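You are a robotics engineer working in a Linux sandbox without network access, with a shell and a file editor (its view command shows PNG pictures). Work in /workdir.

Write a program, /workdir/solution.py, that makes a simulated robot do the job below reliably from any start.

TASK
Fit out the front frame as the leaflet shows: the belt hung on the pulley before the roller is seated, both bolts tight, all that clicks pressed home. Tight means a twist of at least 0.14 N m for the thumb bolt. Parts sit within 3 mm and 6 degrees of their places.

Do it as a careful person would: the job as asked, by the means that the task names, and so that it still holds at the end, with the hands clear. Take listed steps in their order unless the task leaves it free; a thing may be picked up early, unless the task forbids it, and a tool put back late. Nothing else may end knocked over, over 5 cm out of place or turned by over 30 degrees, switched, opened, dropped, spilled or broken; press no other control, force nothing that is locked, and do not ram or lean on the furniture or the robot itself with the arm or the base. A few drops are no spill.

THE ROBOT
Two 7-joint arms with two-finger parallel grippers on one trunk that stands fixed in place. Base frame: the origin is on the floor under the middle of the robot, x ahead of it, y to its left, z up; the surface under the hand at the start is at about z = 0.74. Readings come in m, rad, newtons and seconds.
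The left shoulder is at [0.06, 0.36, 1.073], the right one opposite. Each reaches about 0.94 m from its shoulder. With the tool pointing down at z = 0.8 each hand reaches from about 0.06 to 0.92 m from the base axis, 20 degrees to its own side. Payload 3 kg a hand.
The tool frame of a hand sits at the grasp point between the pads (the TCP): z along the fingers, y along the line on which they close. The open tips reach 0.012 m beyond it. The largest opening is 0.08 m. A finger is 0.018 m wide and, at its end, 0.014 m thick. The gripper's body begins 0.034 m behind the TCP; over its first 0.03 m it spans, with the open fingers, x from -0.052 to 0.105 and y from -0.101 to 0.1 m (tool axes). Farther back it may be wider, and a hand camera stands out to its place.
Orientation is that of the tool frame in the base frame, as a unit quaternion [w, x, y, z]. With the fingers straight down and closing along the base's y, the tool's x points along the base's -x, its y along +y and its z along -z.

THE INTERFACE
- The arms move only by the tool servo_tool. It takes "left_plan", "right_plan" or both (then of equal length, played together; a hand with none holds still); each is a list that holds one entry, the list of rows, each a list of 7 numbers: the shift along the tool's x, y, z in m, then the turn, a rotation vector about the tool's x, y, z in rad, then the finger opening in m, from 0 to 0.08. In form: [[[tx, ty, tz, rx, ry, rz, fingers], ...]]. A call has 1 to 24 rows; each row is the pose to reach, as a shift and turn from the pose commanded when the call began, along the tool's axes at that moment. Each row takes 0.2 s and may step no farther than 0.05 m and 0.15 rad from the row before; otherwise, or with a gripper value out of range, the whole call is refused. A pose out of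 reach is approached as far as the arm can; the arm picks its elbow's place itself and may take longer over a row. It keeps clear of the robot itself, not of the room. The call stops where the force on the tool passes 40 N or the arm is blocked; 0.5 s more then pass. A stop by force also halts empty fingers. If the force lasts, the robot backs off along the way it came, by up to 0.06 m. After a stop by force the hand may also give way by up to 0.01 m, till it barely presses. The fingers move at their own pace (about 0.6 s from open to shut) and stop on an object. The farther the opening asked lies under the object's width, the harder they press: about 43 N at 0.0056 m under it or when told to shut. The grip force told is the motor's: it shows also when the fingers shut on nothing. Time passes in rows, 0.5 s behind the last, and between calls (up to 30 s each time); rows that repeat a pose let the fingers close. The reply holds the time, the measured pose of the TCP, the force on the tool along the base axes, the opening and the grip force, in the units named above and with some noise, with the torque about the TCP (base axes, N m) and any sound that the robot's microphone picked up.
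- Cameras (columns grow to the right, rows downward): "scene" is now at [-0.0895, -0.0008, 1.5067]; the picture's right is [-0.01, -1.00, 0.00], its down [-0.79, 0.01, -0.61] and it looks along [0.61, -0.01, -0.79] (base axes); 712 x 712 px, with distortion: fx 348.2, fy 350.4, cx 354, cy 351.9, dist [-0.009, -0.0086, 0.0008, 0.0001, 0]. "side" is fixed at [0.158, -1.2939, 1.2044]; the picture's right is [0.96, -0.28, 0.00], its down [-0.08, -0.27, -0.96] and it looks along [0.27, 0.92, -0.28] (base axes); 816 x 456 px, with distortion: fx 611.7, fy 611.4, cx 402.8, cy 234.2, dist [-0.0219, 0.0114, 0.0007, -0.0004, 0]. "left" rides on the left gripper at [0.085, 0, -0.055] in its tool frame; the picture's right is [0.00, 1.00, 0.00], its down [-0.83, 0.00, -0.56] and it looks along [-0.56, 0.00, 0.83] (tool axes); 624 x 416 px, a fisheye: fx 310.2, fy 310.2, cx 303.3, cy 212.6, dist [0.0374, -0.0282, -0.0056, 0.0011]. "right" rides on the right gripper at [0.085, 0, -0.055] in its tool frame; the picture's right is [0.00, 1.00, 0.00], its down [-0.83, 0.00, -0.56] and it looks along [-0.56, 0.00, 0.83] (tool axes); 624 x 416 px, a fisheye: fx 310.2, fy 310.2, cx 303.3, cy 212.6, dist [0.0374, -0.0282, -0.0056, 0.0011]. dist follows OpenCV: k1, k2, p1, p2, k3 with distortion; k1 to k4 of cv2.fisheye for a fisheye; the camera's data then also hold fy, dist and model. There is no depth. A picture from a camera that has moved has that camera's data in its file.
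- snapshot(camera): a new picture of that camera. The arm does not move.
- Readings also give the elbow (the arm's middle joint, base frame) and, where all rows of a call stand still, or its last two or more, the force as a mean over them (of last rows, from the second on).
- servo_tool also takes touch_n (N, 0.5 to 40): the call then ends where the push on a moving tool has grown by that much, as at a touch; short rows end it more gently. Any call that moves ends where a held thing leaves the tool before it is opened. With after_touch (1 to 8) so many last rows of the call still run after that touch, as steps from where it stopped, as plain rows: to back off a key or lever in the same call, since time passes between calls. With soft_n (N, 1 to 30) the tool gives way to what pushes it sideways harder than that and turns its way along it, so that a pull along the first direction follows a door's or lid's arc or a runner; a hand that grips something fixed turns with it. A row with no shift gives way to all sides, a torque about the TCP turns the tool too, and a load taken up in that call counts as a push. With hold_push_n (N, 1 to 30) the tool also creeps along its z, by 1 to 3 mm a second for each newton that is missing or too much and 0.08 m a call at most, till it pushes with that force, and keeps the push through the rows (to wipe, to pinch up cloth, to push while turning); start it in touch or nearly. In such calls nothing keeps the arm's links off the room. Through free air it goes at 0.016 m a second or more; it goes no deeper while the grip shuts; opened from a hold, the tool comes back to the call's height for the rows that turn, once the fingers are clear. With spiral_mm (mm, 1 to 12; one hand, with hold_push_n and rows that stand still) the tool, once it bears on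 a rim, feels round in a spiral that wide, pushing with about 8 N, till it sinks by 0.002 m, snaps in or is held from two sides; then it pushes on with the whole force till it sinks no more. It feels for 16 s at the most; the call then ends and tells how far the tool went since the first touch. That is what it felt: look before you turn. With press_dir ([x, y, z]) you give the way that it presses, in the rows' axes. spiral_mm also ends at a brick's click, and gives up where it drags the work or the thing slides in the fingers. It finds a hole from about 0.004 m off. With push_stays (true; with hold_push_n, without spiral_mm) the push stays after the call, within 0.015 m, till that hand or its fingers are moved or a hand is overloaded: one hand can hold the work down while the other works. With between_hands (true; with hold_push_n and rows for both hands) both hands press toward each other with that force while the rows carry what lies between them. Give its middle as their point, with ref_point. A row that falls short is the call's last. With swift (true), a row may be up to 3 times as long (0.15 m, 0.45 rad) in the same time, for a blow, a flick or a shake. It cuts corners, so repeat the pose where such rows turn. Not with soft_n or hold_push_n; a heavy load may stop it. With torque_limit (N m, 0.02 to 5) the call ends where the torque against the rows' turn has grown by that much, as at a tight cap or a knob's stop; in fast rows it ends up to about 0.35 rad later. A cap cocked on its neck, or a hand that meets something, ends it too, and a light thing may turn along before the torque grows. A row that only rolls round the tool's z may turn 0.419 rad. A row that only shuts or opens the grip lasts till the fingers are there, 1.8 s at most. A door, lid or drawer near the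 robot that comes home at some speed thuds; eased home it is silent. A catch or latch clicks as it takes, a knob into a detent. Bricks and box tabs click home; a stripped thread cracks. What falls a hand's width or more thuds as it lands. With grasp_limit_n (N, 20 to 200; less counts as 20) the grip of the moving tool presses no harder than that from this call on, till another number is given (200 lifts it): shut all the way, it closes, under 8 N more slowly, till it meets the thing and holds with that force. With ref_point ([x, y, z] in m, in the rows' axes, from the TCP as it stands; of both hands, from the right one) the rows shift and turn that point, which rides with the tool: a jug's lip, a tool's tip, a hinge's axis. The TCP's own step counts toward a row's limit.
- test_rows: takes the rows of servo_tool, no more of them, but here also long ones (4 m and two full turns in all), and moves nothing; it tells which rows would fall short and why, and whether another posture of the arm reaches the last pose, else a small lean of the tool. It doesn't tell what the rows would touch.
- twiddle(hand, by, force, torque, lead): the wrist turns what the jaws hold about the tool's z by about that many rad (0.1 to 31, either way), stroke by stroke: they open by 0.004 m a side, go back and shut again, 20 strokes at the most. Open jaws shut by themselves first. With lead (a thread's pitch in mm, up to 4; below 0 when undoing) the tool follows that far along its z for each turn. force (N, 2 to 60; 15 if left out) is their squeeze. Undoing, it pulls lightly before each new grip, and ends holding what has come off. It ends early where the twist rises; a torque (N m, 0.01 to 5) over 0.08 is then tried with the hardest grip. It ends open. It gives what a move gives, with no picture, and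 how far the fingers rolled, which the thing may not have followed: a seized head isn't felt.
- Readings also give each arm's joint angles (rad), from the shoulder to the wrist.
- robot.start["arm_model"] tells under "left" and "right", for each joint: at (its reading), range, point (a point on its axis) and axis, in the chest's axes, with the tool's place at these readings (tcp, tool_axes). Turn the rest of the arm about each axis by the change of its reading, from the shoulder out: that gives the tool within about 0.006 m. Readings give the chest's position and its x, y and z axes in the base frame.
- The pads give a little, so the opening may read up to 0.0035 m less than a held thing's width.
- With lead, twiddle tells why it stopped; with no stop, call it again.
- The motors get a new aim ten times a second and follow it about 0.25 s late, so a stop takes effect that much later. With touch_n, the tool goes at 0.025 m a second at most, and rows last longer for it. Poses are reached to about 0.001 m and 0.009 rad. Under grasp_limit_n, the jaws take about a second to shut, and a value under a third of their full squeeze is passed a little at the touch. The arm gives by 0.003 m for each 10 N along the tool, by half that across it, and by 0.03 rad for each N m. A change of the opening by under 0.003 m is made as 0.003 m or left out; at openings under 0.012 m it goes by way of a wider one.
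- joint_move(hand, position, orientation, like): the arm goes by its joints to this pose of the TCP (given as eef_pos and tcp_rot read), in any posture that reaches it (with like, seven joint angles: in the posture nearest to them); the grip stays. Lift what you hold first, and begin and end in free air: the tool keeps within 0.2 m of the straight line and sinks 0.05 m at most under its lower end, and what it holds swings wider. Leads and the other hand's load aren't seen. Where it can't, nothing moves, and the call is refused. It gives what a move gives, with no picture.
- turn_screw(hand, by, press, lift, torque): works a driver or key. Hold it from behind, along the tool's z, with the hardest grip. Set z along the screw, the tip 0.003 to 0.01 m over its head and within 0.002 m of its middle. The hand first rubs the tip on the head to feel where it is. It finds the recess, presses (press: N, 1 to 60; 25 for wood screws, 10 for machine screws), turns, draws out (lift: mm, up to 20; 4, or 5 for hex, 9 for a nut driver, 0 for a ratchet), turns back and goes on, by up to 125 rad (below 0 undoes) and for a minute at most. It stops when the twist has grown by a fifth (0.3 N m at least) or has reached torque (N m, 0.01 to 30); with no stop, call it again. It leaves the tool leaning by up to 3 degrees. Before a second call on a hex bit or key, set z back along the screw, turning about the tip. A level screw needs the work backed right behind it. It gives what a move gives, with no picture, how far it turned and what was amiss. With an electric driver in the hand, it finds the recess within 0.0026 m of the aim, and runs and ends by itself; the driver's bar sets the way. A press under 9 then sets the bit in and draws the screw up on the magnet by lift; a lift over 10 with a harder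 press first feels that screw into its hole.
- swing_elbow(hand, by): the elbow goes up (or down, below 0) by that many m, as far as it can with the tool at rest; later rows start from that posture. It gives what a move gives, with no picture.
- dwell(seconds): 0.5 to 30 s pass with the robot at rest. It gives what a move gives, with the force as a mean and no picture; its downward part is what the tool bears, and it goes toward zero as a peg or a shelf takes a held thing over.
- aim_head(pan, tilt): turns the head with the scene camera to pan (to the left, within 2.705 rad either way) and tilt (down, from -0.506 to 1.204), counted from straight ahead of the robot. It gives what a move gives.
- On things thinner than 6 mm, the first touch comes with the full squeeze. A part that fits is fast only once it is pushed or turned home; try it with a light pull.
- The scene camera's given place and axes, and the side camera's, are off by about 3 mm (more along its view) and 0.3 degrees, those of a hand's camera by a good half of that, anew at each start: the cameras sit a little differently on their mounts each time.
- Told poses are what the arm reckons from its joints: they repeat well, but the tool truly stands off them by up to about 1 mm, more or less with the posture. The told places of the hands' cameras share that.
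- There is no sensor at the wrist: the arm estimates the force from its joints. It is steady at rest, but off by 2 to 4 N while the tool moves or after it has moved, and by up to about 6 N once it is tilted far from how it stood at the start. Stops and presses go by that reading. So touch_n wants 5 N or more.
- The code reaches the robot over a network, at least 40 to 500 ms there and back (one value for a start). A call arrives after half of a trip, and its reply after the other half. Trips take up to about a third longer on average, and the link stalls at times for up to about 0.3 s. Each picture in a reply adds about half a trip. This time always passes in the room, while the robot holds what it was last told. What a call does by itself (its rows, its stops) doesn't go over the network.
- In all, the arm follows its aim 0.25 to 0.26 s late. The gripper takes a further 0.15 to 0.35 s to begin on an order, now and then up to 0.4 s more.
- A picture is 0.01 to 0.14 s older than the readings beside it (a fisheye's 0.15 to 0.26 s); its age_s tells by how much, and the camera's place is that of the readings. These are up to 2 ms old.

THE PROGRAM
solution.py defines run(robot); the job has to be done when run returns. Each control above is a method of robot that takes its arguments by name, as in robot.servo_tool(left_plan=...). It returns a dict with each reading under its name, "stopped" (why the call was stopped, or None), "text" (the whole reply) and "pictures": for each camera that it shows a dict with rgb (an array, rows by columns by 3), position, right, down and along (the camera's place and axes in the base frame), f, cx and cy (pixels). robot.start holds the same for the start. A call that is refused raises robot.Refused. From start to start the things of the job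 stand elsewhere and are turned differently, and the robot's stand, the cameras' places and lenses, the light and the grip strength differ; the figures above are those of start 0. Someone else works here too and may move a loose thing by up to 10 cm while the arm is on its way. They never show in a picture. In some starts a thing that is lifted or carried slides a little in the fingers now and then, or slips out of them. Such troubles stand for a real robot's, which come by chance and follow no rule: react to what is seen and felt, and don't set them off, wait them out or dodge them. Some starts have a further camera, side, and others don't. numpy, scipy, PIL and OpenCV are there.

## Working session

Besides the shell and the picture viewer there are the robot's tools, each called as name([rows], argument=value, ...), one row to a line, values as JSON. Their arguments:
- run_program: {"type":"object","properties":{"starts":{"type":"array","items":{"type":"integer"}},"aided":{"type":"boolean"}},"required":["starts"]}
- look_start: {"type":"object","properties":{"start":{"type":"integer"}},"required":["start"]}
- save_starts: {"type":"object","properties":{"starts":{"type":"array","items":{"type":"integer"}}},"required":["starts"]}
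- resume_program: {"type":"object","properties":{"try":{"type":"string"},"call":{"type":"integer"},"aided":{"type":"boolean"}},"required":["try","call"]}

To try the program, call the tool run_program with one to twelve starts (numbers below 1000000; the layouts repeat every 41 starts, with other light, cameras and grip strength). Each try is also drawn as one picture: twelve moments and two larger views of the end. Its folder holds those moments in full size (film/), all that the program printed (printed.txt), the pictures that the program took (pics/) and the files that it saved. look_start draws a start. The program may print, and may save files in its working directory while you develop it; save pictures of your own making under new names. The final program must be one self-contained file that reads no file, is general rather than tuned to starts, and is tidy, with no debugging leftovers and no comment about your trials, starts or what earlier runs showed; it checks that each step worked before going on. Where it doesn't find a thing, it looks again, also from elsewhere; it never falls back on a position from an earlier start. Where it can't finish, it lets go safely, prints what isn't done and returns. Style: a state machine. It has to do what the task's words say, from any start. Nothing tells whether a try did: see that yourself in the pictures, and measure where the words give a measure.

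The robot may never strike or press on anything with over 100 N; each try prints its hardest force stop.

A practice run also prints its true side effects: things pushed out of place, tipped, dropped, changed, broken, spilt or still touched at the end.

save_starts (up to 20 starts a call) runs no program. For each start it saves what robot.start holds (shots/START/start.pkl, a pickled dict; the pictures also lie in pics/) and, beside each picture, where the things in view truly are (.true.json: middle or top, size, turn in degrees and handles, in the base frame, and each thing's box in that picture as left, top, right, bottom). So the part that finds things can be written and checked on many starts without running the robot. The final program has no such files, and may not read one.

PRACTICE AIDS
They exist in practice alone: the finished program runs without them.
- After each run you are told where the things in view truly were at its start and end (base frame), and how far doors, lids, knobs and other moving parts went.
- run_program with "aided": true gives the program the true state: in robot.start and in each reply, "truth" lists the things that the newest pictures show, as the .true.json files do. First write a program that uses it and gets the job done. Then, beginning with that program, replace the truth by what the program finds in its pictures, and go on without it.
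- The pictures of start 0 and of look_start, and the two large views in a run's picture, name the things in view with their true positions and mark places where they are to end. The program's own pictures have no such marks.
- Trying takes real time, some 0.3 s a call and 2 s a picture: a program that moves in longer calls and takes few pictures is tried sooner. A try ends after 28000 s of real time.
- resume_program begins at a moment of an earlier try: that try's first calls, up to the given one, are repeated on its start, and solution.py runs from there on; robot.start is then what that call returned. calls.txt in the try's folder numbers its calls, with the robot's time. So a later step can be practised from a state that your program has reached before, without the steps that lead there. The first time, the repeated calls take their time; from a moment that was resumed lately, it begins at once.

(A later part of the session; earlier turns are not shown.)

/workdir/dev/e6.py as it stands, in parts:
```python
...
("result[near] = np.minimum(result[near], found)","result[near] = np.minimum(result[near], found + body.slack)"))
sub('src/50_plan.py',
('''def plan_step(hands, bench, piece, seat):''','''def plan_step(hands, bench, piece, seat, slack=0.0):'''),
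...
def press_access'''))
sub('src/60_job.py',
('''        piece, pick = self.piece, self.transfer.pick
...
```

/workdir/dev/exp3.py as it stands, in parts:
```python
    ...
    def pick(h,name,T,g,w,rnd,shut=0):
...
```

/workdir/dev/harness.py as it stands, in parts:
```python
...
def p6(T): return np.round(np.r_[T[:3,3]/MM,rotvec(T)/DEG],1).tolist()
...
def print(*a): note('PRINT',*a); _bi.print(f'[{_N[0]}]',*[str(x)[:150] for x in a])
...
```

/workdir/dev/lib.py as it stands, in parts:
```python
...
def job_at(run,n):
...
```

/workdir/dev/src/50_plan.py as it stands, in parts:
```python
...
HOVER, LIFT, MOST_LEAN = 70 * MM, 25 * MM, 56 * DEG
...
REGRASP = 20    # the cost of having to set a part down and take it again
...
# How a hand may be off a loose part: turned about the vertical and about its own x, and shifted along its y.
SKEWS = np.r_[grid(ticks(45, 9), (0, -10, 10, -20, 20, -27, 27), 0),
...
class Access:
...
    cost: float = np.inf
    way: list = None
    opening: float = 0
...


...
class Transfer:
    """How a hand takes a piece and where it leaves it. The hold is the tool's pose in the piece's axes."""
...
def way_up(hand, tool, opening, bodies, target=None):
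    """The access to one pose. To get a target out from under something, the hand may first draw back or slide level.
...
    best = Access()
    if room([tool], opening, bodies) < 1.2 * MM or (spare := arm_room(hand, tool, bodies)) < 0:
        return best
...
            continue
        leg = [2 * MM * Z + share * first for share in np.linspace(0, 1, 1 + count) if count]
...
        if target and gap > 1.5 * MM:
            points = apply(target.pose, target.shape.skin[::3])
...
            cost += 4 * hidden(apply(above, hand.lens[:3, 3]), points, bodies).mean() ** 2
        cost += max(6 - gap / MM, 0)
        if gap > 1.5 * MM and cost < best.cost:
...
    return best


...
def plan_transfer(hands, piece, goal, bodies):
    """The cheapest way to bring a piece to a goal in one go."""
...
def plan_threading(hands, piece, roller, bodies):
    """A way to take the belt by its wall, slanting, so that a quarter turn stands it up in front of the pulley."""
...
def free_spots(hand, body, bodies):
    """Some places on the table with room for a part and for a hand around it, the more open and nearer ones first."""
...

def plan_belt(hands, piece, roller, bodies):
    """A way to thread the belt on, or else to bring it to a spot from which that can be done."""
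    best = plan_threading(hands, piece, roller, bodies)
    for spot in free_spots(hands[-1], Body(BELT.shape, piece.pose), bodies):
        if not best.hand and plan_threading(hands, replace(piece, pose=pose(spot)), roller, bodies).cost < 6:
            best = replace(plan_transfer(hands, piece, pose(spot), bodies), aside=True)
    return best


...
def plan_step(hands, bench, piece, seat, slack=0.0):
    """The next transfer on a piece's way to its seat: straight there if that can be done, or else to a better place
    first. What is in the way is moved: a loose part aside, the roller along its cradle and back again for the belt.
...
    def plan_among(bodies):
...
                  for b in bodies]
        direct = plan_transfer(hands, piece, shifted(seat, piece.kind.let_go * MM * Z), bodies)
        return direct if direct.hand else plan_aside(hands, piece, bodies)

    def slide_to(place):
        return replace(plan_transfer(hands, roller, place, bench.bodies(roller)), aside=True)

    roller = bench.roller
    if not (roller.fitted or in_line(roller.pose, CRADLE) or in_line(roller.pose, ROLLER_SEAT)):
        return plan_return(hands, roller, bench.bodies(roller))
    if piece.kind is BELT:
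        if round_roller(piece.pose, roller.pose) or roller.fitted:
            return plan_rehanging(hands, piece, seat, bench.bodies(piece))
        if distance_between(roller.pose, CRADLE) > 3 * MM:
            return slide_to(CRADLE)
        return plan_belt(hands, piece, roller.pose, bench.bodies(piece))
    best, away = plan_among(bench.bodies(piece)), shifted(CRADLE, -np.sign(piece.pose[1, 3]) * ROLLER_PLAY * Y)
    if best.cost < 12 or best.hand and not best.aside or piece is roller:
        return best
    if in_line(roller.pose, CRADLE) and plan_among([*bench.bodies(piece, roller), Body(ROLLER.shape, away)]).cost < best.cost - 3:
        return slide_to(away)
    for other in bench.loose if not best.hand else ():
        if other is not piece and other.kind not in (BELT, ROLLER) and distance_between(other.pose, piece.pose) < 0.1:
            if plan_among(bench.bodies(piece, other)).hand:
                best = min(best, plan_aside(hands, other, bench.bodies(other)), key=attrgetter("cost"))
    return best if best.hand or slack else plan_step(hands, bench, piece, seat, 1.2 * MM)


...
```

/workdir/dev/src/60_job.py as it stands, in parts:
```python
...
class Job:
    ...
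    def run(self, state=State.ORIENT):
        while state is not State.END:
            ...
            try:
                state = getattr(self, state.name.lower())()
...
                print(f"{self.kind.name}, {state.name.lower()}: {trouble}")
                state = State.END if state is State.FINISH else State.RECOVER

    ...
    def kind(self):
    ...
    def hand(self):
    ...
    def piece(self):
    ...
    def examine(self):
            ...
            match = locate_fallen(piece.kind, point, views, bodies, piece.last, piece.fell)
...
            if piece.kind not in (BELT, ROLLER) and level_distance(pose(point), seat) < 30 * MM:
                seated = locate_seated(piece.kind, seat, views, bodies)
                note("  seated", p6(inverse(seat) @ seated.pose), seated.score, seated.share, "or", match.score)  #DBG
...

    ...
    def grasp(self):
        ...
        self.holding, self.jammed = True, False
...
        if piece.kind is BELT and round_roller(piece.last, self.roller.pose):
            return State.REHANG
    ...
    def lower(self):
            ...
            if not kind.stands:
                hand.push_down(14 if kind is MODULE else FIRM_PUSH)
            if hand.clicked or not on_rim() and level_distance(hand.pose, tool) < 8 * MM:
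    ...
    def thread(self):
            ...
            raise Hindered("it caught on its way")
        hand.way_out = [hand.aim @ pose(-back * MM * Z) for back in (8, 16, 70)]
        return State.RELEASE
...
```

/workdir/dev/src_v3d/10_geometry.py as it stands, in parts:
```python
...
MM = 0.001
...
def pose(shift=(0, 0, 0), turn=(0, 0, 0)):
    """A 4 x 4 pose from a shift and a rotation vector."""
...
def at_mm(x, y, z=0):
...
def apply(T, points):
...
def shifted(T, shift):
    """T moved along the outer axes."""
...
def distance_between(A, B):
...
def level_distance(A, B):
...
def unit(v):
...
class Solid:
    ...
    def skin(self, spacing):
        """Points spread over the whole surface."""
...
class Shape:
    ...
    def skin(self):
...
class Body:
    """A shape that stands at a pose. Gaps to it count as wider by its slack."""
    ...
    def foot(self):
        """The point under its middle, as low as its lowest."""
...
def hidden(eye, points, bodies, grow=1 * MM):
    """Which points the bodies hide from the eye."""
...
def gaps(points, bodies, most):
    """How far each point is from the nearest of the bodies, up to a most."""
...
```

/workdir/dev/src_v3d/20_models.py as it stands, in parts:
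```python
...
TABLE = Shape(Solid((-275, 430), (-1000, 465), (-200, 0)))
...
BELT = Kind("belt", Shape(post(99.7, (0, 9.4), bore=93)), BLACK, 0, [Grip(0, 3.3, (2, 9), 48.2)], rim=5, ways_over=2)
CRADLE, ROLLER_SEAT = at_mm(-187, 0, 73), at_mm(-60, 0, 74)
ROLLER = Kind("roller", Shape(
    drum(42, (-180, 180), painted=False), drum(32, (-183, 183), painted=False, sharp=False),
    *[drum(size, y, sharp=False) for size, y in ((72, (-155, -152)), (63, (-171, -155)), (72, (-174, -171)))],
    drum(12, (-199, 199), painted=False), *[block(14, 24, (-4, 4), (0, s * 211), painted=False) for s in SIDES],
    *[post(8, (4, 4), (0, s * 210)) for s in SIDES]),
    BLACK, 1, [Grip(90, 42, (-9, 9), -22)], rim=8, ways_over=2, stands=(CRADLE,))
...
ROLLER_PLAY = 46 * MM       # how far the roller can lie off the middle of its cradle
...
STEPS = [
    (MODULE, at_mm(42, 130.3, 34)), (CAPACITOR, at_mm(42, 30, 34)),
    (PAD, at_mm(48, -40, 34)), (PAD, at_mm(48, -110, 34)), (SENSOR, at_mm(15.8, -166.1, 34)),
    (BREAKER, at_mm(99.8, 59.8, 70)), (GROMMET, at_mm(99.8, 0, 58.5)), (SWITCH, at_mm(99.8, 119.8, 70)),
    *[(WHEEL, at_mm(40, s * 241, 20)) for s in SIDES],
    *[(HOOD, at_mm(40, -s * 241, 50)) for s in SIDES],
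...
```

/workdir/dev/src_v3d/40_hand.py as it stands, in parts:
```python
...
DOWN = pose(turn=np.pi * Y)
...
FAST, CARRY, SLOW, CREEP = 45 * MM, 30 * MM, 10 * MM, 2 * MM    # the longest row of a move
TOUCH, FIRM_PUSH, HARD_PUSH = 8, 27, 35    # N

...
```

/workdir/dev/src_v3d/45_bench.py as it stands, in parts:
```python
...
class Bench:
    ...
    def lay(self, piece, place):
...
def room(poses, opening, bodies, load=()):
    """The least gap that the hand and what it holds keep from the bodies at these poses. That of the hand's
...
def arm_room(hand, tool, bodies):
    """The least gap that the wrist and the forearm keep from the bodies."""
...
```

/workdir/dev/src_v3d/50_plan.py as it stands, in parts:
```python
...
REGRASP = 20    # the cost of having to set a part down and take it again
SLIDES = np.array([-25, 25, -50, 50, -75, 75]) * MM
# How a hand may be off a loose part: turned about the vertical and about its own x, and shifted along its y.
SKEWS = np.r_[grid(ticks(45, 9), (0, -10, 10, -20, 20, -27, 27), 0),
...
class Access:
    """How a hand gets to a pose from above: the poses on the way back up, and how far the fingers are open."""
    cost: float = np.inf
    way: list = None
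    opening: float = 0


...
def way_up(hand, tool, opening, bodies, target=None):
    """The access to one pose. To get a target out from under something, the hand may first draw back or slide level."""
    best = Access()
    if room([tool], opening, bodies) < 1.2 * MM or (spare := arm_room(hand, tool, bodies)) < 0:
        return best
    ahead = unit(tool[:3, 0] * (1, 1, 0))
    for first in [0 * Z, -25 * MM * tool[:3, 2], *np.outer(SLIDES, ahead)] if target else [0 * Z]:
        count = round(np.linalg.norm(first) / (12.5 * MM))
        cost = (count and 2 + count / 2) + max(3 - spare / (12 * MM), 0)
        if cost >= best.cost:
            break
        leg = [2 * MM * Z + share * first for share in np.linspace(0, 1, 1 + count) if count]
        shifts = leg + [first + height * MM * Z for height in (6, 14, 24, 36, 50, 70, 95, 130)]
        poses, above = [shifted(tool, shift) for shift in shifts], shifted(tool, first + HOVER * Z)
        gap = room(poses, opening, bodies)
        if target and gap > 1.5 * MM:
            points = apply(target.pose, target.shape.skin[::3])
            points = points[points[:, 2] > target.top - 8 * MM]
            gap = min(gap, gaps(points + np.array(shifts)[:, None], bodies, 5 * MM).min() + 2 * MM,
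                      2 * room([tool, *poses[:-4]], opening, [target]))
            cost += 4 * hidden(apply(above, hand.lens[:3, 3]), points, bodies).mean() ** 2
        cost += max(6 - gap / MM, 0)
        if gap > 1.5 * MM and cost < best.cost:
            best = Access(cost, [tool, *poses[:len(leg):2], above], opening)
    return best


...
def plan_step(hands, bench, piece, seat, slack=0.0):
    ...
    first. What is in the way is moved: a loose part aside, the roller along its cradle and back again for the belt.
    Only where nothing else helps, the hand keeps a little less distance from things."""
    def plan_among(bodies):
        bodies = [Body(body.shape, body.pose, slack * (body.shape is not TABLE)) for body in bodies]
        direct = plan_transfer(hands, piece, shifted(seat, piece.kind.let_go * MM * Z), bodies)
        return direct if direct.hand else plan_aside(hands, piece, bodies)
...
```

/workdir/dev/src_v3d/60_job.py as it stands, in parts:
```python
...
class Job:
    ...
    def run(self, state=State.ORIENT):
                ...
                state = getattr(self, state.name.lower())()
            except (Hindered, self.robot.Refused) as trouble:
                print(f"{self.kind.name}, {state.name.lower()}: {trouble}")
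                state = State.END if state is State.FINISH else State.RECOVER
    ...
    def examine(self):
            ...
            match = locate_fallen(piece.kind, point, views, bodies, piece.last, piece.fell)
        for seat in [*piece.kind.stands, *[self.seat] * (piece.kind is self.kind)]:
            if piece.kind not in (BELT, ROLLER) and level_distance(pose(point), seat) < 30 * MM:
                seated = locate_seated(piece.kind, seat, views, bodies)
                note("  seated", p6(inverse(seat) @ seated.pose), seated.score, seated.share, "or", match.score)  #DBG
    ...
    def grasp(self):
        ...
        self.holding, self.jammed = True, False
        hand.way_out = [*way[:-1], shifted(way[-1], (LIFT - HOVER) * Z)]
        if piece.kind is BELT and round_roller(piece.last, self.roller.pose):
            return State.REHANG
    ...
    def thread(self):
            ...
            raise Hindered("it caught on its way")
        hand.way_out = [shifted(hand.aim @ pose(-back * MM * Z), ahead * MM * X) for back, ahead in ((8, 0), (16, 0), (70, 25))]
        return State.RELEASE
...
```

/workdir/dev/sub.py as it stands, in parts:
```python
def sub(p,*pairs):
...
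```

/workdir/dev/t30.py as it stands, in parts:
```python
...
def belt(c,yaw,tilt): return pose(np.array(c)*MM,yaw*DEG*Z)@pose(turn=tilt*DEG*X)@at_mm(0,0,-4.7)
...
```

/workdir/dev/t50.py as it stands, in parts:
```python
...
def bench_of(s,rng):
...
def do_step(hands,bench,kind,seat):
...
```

```bash
cd /workdir/dev; cp -r src src_v3d; cat > /tmp/ed.py <<'E'
from sub import sub
sub('src/60_job.py',
('''        for seat in [*piece.kind.stands, *[self.seat] * (piece.kind is self.kind)]:
            if piece.kind not in (BELT, ROLLER) and level_distance(pose(point), seat) < 30 * MM:
''','''        for seat in [*piece.kind.stands, *[seat for kind, seat in self.steps[:1] if kind is piece.kind]]:
            if piece.kind not in (BELT, ROLLER) and level_distance(pose(point), seat) < 30 * MM:
'''),
('''[shifted(hand.aim @ pose(-back * MM * Z), ahead * MM * X) for back, ahead in ((8, 0), (16, 0), (70, 25))]''',
 '''[hand.aim @ pose(-back * MM * Z) for back in (8, 16, 70)]'''),
('''        hand.way_out = [*way[:-1], shifted(way[-1], (LIFT - HOVER) * Z)]
''','''        hand.way_out = [shifted(tool, transfer.pick.draw) for tool in (*way[:-1], shifted(way[-1], (LIFT - HOVER) * Z))]
'''),
('''            except (Hindered, self.robot.Refused) as trouble:
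''','''            except Exception as trouble:    # whatever it is, the hands have to be got clear
                0 if isinstance(trouble, (Hindered, self.robot.Refused)) else print("Error", __import__("traceback").format_exc()[-140:])  #DBG
'''))
sub('src/50_plan.py',
('''    """How a hand gets to a pose from above: the poses on the way back up, and how far the fingers are open."""
    cost: float = np.inf
    way: list = None
    opening: float = 0
''','''    """How a hand gets to a pose from above: the poses on the way back up, how far the fingers are open, and
    the shift by which they draw what they take sideways before they lift it."""
    cost: float = np.inf
    way: list = None
    opening: float = 0
    draw: tuple = (0, 0, 0)
'''),
('''    """The access to one pose. To get a target out from under something, the hand may first draw back or slide level."""
    best = Access()
    if room([tool], opening, bodies) < 1.2 * MM or (spare := arm_room(hand, tool, bodies)) < 0:
        return best
    ahead = unit(tool[:3, 0] * (1, 1, 0))
    for first in [0 * Z, -25 * MM * tool[:3, 2], *np.outer(SLIDES, ahead)] if target else [0 * Z]:
        count = round(np.linalg.norm(first) / (12.5 * MM))
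        cost = (count and 2 + count / 2) + max(3 - spare / (12 * MM), 0)
        if cost >= best.cost:
            break
        leg = [2 * MM * Z + share * first for share in np.linspace(0, 1, 1 + count) if count]
        shifts = leg + [first + height * MM * Z for height in (6, 14, 24, 36, 50, 70, 95, 130)]
        poses, above = [shifted(tool, shift) for shift in shifts], shifted(tool, first + HOVER * Z)
        gap = room(poses, opening, bodies)
        if target and gap > 1.5 * MM:
            points = apply(target.pose, target.shape.skin[::3])
            points = points[points[:, 2] > target.top - 8 * MM]
            gap = min(gap, gaps(points + np.array(shifts)[:, None], bodies, 5 * MM).min() + 2 * MM,
                      2 * room([tool, *poses[:-4]], opening, [target]))
            cost += 4 * hidden(apply(above, hand.lens[:3, 3]), points, bodies).mean() ** 2
        cost += max(6 - gap / MM, 0)
        if gap > 1.5 * MM and cost < best.cost:
            best = Access(cost, [tool, *poses[:len(leg):2], above], opening)
    return best
''','''    """The access to one pose. To get a target out from under something, the hand may first draw back or slide level.
    It comes in by the same way, except that it can slide sideways only with the target in its fingers."""
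    best = Access()
    if room([tool], opening, bodies) < 1.2 * MM or (spare := arm_room(hand, tool, bodies)) < 0:
        return best
    ahead, plumb = unit(tool[:3, 0] * (1, 1, 0)), [shifted(tool, rise) for rise in RISES]
    firsts = [0 * Z, -25 * MM * tool[:3, 2], *np.outer(SLIDES, ahead), *np.outer(SLIDES, np.cross(ahead, Z))]
    plumb_gap = room(plumb, opening, bodies)
    for k, first in enumerate(firsts if target else firsts[:1]):
        count, sideways = round(np.linalg.norm(first) / (12.5 * MM)), k >= len(firsts) - len(SLIDES)
        cost = (count and 2 + count / 2) + 3 * sideways + max(3 - spare / (12 * MM), 0)
        if cost >= best.cost or sideways and plumb_gap < 2.5 * MM:
            continue
        leg = [2 * MM * Z + share * first for share in np.linspace(0, 1, 1 + count) if count]
        shifts = np.array([*leg, *first + RISES])
        poses = [shifted(tool, shift) for shift in shifts]
        way_in, gap = plumb if sideways else poses, room(poses, opening, bodies) if count else plumb_gap
        above = shifted(way_in[-1], HOVER * Z - RISES[-1])
        if target and gap > 1.5 * MM:
            points = apply(target.pose, target.shape.skin[::3])
            points = points[points[:, 2] > (target.foot[2] + 3 * MM if sideways else target.top - 8 * MM)]
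            gap = min(gap, gaps(points + shifts[:, None], bodies, 5 * MM).min() + 2 * MM,
                      2 * room([tool, *way_in[:-4]], opening, [target]))
            cost += 4 * hidden(apply(above, hand.lens[:3, 3]), points, bodies).mean() ** 2
        cost += max(6 - gap / MM, 0)
        if gap > 1.5 * MM and cost < best.cost:
            best = Access(cost, [tool, *way_in[:-len(RISES):2], above], opening, tuple(leg[-1] if sideways else 0 * Z))
    return best
'''),
('''SLIDES = np.array([-25, 25, -50, 50, -75, 75]) * MM
''','''SLIDES, RISES = np.array([-25, 25, -50, 50, -75, 75]) * MM, np.outer((6, 14, 24, 36, 50, 70, 95, 130), MM * Z)
'''),
('''    Only where nothing else helps, the hand keeps a little less distance from things."""
    def plan_among(bodies):
        bodies = [Body(body.shape, body.pose, slack * (body.shape is not TABLE)) for body in bodies]
''','''    The hand keeps well off the belt, which a touch would shift. Only where nothing else helps, it goes nearer to things."""
    def plan_among(bodies):
        bodies = [Body(b.shape, b.pose, slack * (b.shape is not TABLE) or -4 * MM * (b.shape is BELT.shape and bench.belt.fitted))
                  for b in bodies]
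'''))
E
python /tmp/ed.py 2>&1 || (cp /tmp/ed.py ed.py; python ed.py); sed -n '/^class Body/,$p' src/10_geometry.py
```

```text
Traceback (most recent call last):
  File "/tmp/ed.py", line 1, in <module>
    from sub import sub
ModuleNotFoundError: No module named 'sub'
class Body:
    """A shape that stands at a pose. Gaps to it count as wider by its slack."""

    def __init__(self, shape, place, slack=0.0):
        self.shape, self.pose, self.back, self.slack = shape, place, inverse(place), slack
        self.centre = apply(place, shape.centre)

    @cached_property
    def top(self):
        return apply(self.pose, self.shape.skin)[:, 2].max()

    @cached_property
    def foot(self):
        """The point under its middle, as low as its lowest."""
        return np.r_[self.centre[:2], apply(self.pose, self.shape.skin)[:, 2].min()]

    @cached_property
    def boxes(self):
        """Lowest and highest corner of each solid, in the outer axes."""
        corners = np.array([apply(self.pose, s.corners) for s in self.shape.massive])
        return corners.min(1), corners.max(1)

    def hit(self, eye, rays, grow=0.0):
        lengths = np.full(len(rays), np.inf)
        towards = self.centre - eye
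        near = towards @ towards - (rays @ towards) ** 2 < (self.shape.radius + 2 * grow) ** 2
        if near.any():
            lengths[near] = self.shape.hit(apply(self.back, eye), rays[near] @ self.pose[:3, :3], grow)
        return lengths


def hidden(eye, points, bodies, grow=1 * MM):
    """Which points the bodies hide from the eye."""
    rays, reach = unit(points - eye), np.linalg.norm(points - eye, axis=1)
    behind = np.zeros(len(points), bool)
    for body in bodies:
        behind |= body.hit(eye, rays, grow) < reach - 3 * grow
    return behind


def gaps(points, bodies, most):
    """How far each point is from the nearest of the bodies, up to a most."""
    flat = points.reshape(-1, 3)
    order = np.argsort(flat[:, 1])
    xs, ys, zs = flat[order].T.copy()
    lowest, highest = flat.min(0) - most, flat.max(0) + most
    result = np.full(len(flat), most)
    for body in bodies:
        lows, highs = body.boxes
        for k in np.flatnonzero(((lows < highest) & (highs > lowest)).all(1)):
            low, high = lows[k] - most, highs[k] + most
            a, b = np.searchsorted(ys, (low[1], high[1]))
            near = order[a:b][(zs[a:b] < high[2]) & (xs[a:b] > low[0]) & (xs[a:b] < high[0])]
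            if len(near):
                found = body.shape.massive[k].distance(apply(body.back, flat[near]))
                result[near] = np.minimum(result[near], found + body.slack)
    return result.reshape(points.shape[:-1])
```

```bash
cd /workdir/dev; rm ed.py; cat > t55.py <<'E'
from drops import *
job=job_at('037_start38',318); print(job.kind.name,p6(job.belt.pose),p6(job.roller.pose))
for h in job.hands: h.failed_at=[]
t=time.time(); tf=plan_step(job.hands,job.bench,job.belt,job.seat); print(time.time()-t,tf.cost,tf.aside,tf.hand and (tf.hand.name,p6(tf.pick.way[0]@DOWN),len(tf.pick.way),tf.pick.draw))
rng=np.random.default_rng(0); res=[]
for x in range(-225,-130,18):
  row=''
  for y in range(-290,-150,18):
    job.belt.pose=at_mm(x,y); others=job.bench.bodies(job.belt)
    if gaps(apply(job.belt.pose,BELT.shape.skin),[b for b in others if b.shape is not TABLE],3*MM).min()<0: row+='   -  '; continue
    tf=plan_step(job.hands,job.bench,job.belt,job.seat); row+=f'{tf.cost:4.0f}'+('a' if tf.aside else ' ')+('d' if tf.hand and any(tf.pick.draw) else ' ')
  print(x,row,round(time.time()-t),flush=True)
E
OMP_NUM_THREADS=1 timeout 550 python t55.py; cat t50.py
```

```text
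belt [-181.78 -224.43   -0.21    0.03   -0.02    0.  ] [-187.     -2.63   73.      0.      0.      0.  ]
28.609278917312622 inf True None
-225    1     3    19a  infa  infa  infa  infa  infa  361
-207    1     3     4   infa  infa  infa  infa  infa  498
from drops import *
L=pickle.load(open('layouts.pkl','rb'))
def bench_of(s,rng):
    st=pickle.load(open(f'/workdir/shots/{s}/start.pkl','rb')); o,tr=shot_truth(s)
    hands=[Hand(None,sd,dict(st),pose(o)) for sd in SIDES]; bench=Bench()
    for h in hands: h.told_aim=inverse(h.base)@h.rest
    bench.fixtures.append(Body(LEAFLET_STAND,L[s][2]))
    for name,T in L[s][1]:
        k=KINDS[name]; p=[p for p in bench.pieces if p.kind is k and p.pose is None][0]
        p.pose=turned(shifted(T,rng.normal(0,.3*MM,3)*(k is not ROLLER,1,0)),rng.normal(0,DEG)*Z*(k.ways_round>1),T[:3,3])
    return hands,bench
def do_step(hands,bench,kind,seat):
    out=''
    for _ in range(6):
        if kind is BELT: seat=hanging_belt(bench.roller.pose)
        p=min([p for p in bench.loose if p.kind is kind],key=lambda p:distance_between(p.pose,seat))
        tf=plan_step(hands,bench,p,seat)
        if not tf.hand: out+=f'XXXX{(p.pose[:2,3]/MM).round()}'; break
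        out+=f'{tf.piece.kind.name[:2] if tf.piece is not p else "a"*tf.aside}{tf.cost:.0f} '
        if not tf.aside: break
        bench.lay(tf.piece,tf.goal if tilt_of(tf.goal)>.6 or tf.piece.kind.stands else pose(tf.goal[:3,3]*(1,1,0),rotvec(tf.goal)*Z))
    else: out+='LOOP'
    p.fitted=True; bench.lay(p,seat); return out.strip()
if __name__=='__main__':
  for s in (eval(sys.argv[1])):
    hands,bench=bench_of(s,np.random.default_rng(int(sys.argv[2]))); line=f'{s:2d}'; t=time.time()
    for kind,seat in STEPS:
        if kind is BELT and bench.belt.fitted: continue
        o=do_step(hands,bench,kind,seat)
        if not o.isdigit() or int(o)>7: line+=f' | {kind.name.split()[-1][:3]} {o}'
    print(line,f'| {time.time()-t:.0f}s',flush=True)
```

```bash
cd /workdir/dev; cat > ed.py <<'E'
from sub import sub
sub('src/50_plan.py',
('''    It comes in by the same way, except that it can slide sideways only with the target in its fingers."""
''','''    It comes in by the same way, or else from straight above, to slide only with the target in its fingers."""
'''),
('''    firsts = [0 * Z, -25 * MM * tool[:3, 2], *np.outer(SLIDES, ahead), *np.outer(SLIDES, np.cross(ahead, Z))]
    plumb_gap = room(plumb, opening, bodies)
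    for k, first in enumerate(firsts if target else firsts[:1]):
        count, sideways = round(np.linalg.norm(first) / (12.5 * MM)), k >= len(firsts) - len(SLIDES)
        cost = (count and 2 + count / 2) + 3 * sideways + max(3 - spare / (12 * MM), 0)
        if cost >= best.cost or sideways and plumb_gap < 2.5 * MM:
            continue
''','''    plumb_gap, along, across = room(plumb, opening, bodies), np.outer(SLIDES, ahead), np.outer(SLIDES, np.cross(ahead, Z))
    options = [(first, False) for first in (0 * Z, -25 * MM * tool[:3, 2], *along)]
    options += [(first, True) for first in (*along, *across) if plumb_gap > 2.5 * MM]
    for first, drawn in options if target else options[:1]:
        count = round(np.linalg.norm(first) / (12.5 * MM))
        cost = (count and 2 + count / 2) + 3 * drawn + max(3 - spare / (12 * MM), 0)
        if cost >= best.cost:
            continue
'''),
('plumb if sideways else','plumb if drawn else'),('3 * MM if sideways else','3 * MM if drawn else'),('leg[-1] if sideways else','leg[-1] if drawn else'),
('draw what they take sideways before','draw what they take aside before'),
('''def plan_belt(hands, piece, roller, bodies):
    """A way to thread the belt on, or else to bring it to a spot from which that can be done."""
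    best = plan_threading(hands, piece, roller, bodies)
    for spot in free_spots(hands[-1], Body(BELT.shape, piece.pose), bodies):
        if not best.hand and plan_threading(hands, replace(piece, pose=pose(spot)), roller, bodies).cost < 6:
            best = replace(plan_transfer(hands, piece, pose(spot), bodies), aside=True)
    return best
''','''def plan_belt_aside(hands, piece, bodies):
    """A way to bring the belt to a spot from which it can be threaded on."""
    spots = (spot for spot in free_spots(hands[-1], Body(BELT.shape, piece.pose), bodies)
             if plan_threading(hands, replace(piece, pose=pose(spot)), CRADLE, bodies).cost < 6)
    transfers = (plan_transfer(hands, piece, pose(spot), bodies) for spot in itertools.islice(spots, 5))
    return next((replace(transfer, aside=True) for transfer in transfers if transfer.hand), Transfer())
'''),
('''        if distance_between(roller.pose, CRADLE) > 3 * MM:
            return slide_to(CRADLE)
        return plan_belt(hands, piece, roller.pose, bench.bodies(piece))
    best, away = plan_among(bench.bodies(piece)), shifted(CRADLE, -np.sign(piece.pose[1, 3]) * ROLLER_PLAY * Y)
''','''        centred = distance_between(roller.pose, CRADLE) < 3 * MM
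        best = plan_threading(hands, piece, roller.pose if centred else CRADLE, with_roller(CRADLE))
        if best.hand:
            return best if centred else slide_to(CRADLE)
        best = plan_belt_aside(hands, piece, bench.bodies(piece))
        return best if best.hand else slide_to(away if centred else CRADLE)
    best = plan_among(bench.bodies(piece))
'''),
('''plan_among([*bench.bodies(piece, roller), Body(ROLLER.shape, away)])''','plan_among(with_roller(away))'),
('''    roller = bench.roller
    if not''','''    def with_roller(place):
        return [*bench.bodies(piece, roller), Body(ROLLER.shape, place)]

    roller, away = bench.roller, shifted(CRADLE, -np.sign(piece.pose[1, 3]) * ROLLER_PLAY * Y)
    if not'''))
E
python ed.py; cat > t55.py <<'E'
from drops import *
job=job_at('037_start38',318); t=time.time()
for h in job.hands: h.failed_at=[]
for x,y in eval(sys.argv[1]):
    job.belt.pose=at_mm(x,y); job.roller.pose=CRADLE; others=job.bench.bodies(job.belt); row=''
    if gaps(apply(job.belt.pose,BELT.shape.skin),[b for b in others if b.shape is not TABLE],3*MM).min()<0: continue
    for _ in range(4):
        tf=plan_step(job.hands,job.bench,job.belt,job.seat)
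        if not tf.hand: row+='XXX'; break
        row+=f'{tf.piece.kind.name[0]}{tf.hand.name[0]}{tf.cost:.0f}'+('a' if tf.aside else '')+('d' if any(tf.pick.draw) else '')+f'{(tf.goal[:2,3]/MM).round()} '
        if not tf.aside: break
        tf.piece.pose=tf.goal
    print(x,y,row,round(time.time()-t),flush=True)
E
OMP_NUM_THREADS=1 timeout 280 python t55.py "[(-182,-224),(-207,-236),(-170,-200),(-200,-180)]" > /tmp/o1 & OMP_NUM_THREADS=1 timeout 280 python t55.py "[(-170,-250),(-220,-210),(-185,-165),(-165,-170)]" > /tmp/o2; wait; cat /tmp/o1 /tmp/o2
```

```text
-182 -224 rr0a[-187.   46.] br9a[ 183. -417.] rr0a[-187.    0.] br2[-175. -159.]  38
-207 -236 br9[-175. -159.]  38
-170 -200 rr0a[-187.   46.] br7a[ 183. -417.] rr0a[-187.    0.] br2[-175. -159.]  59
-200 -180 rr0a[-187.   46.] rr0a[-187.    0.] rr0a[-187.   46.] rr0a[-187.    0.]  212
-170 -250 br4[-175. -159.]  0
```

```bash
cd /workdir/dev; (OMP_NUM_THREADS=1 timeout 270 python t50.py "[2,12,33,6,7]" 1 > /tmp/o1 & OMP_NUM_THREADS=1 timeout 270 python t50.py "[1,4,5,8,9,10]" 1 > /tmp/o2; wait); cat /tmp/o1 /tmp/o2; python build.py GO_ON=1
```

```text
 1 | sen 12 | rol XXXX[-187.   -0.] | 263s
2575 lines
```

```bash
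cd /workdir/dev; sed -i 's/(b.shape is BELT.shape and bench.belt.fitted))/(b.shape is BELT.shape and roller.fitted))/' src/50_plan.py; pkill -f t55.py; (OMP_NUM_THREADS=1 timeout 200 python t50.py "[2,12,33,6,7]" 1 > /tmp/o1 & OMP_NUM_THREADS=1 timeout 200 python t50.py "[1,4,5,8,9,10]" 1 > /tmp/o2; wait); cat /tmp/o1 /tmp/o2; python build.py GO_ON=1
```

```text
 2 | swi ro0 12 | hoo 14 | bel ro0 0 | cus a8 0 | 48s
12 | bre ro0 a19 0 | gro ro0 5 | bel ro0 1 | cus a14 1 | 48s
33 | sen 8 | bre ro0 12 | gro ro0 8 | swi a3 2 | bel ro0 1 | 51s
 6 | swi ro0 a10 1 | bel ro0 0 | 18s
 1 | sen 12 | 19s
 4 | swi a9 1 | cus 12 | cus a9 0 | 52s
 5 | gro a8 2 | 28s
 8 | gro a7 2 | 17s
 9 | hoo 9 | cus a15 0 | 25s
10 | swi ro0 a5 0 | bel ro0 0 | cus a9 0 | 29s
2575 lines
```

```bash
cd /workdir/dev; sed -i 's/or -4 \* MM \* (b.shape is BELT/or -2 * MM * (b.shape is BELT/' src/50_plan.py; sed -i 's/hand.push_down(14 if kind is MODULE else FIRM_PUSH)/hand.push_down(LIGHT_PUSH if kind in (MODULE, CUSHION) else FIRM_PUSH)/' src/60_job.py; sed -i 's/^TOUCH, FIRM_PUSH, HARD_PUSH = 8, 27, 35 /TOUCH, LIGHT_PUSH, FIRM_PUSH, HARD_PUSH = 8, 14, 27, 35 /' src/40_hand.py; cat > t56.py <<'E'
from t50 import *
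for s in eval(sys.argv[1]):
    hands,bench=bench_of(s,np.random.default_rng(1)); line=f'{s}:'
    for k,(kind,seat) in enumerate(STEPS):
        if kind is BELT:
            bench.belt.fitted=True; bench.lay(bench.roller,bench.roller.pose); continue
        if k==len(STEPS)-1: line+=do_step(hands,bench,kind,seat)
        else:
            p=min([p for p in bench.loose if p.kind is kind],key=lambda p:distance_between(p.pose,seat)); p.fitted=True; bench.lay(p,seat)
    print(line,end=' | ',flush=True)
E
(OMP_NUM_THREADS=1 timeout 100 python t56.py "[2,12,33,6,7,13,14,15,16]" > /tmp/o1 & OMP_NUM_THREADS=1 timeout 100 python t56.py "[1,4,5,8,9,10,17,18,19]" > /tmp/o2; wait); cat /tmp/o1 /tmp/o2; python build.py GO_ON=1
```

```text
2:16 | 12:16 | 33:2 | 6:0 | 7:5 | 13:0 | 14:0 | 15:6 | 16:0 | 1:7 | 4:18 | 5:3 | 8:7 | 9:a15 0 | 10:19 | 17:8 | 18:0 | 19:6 | 2575 lines
```

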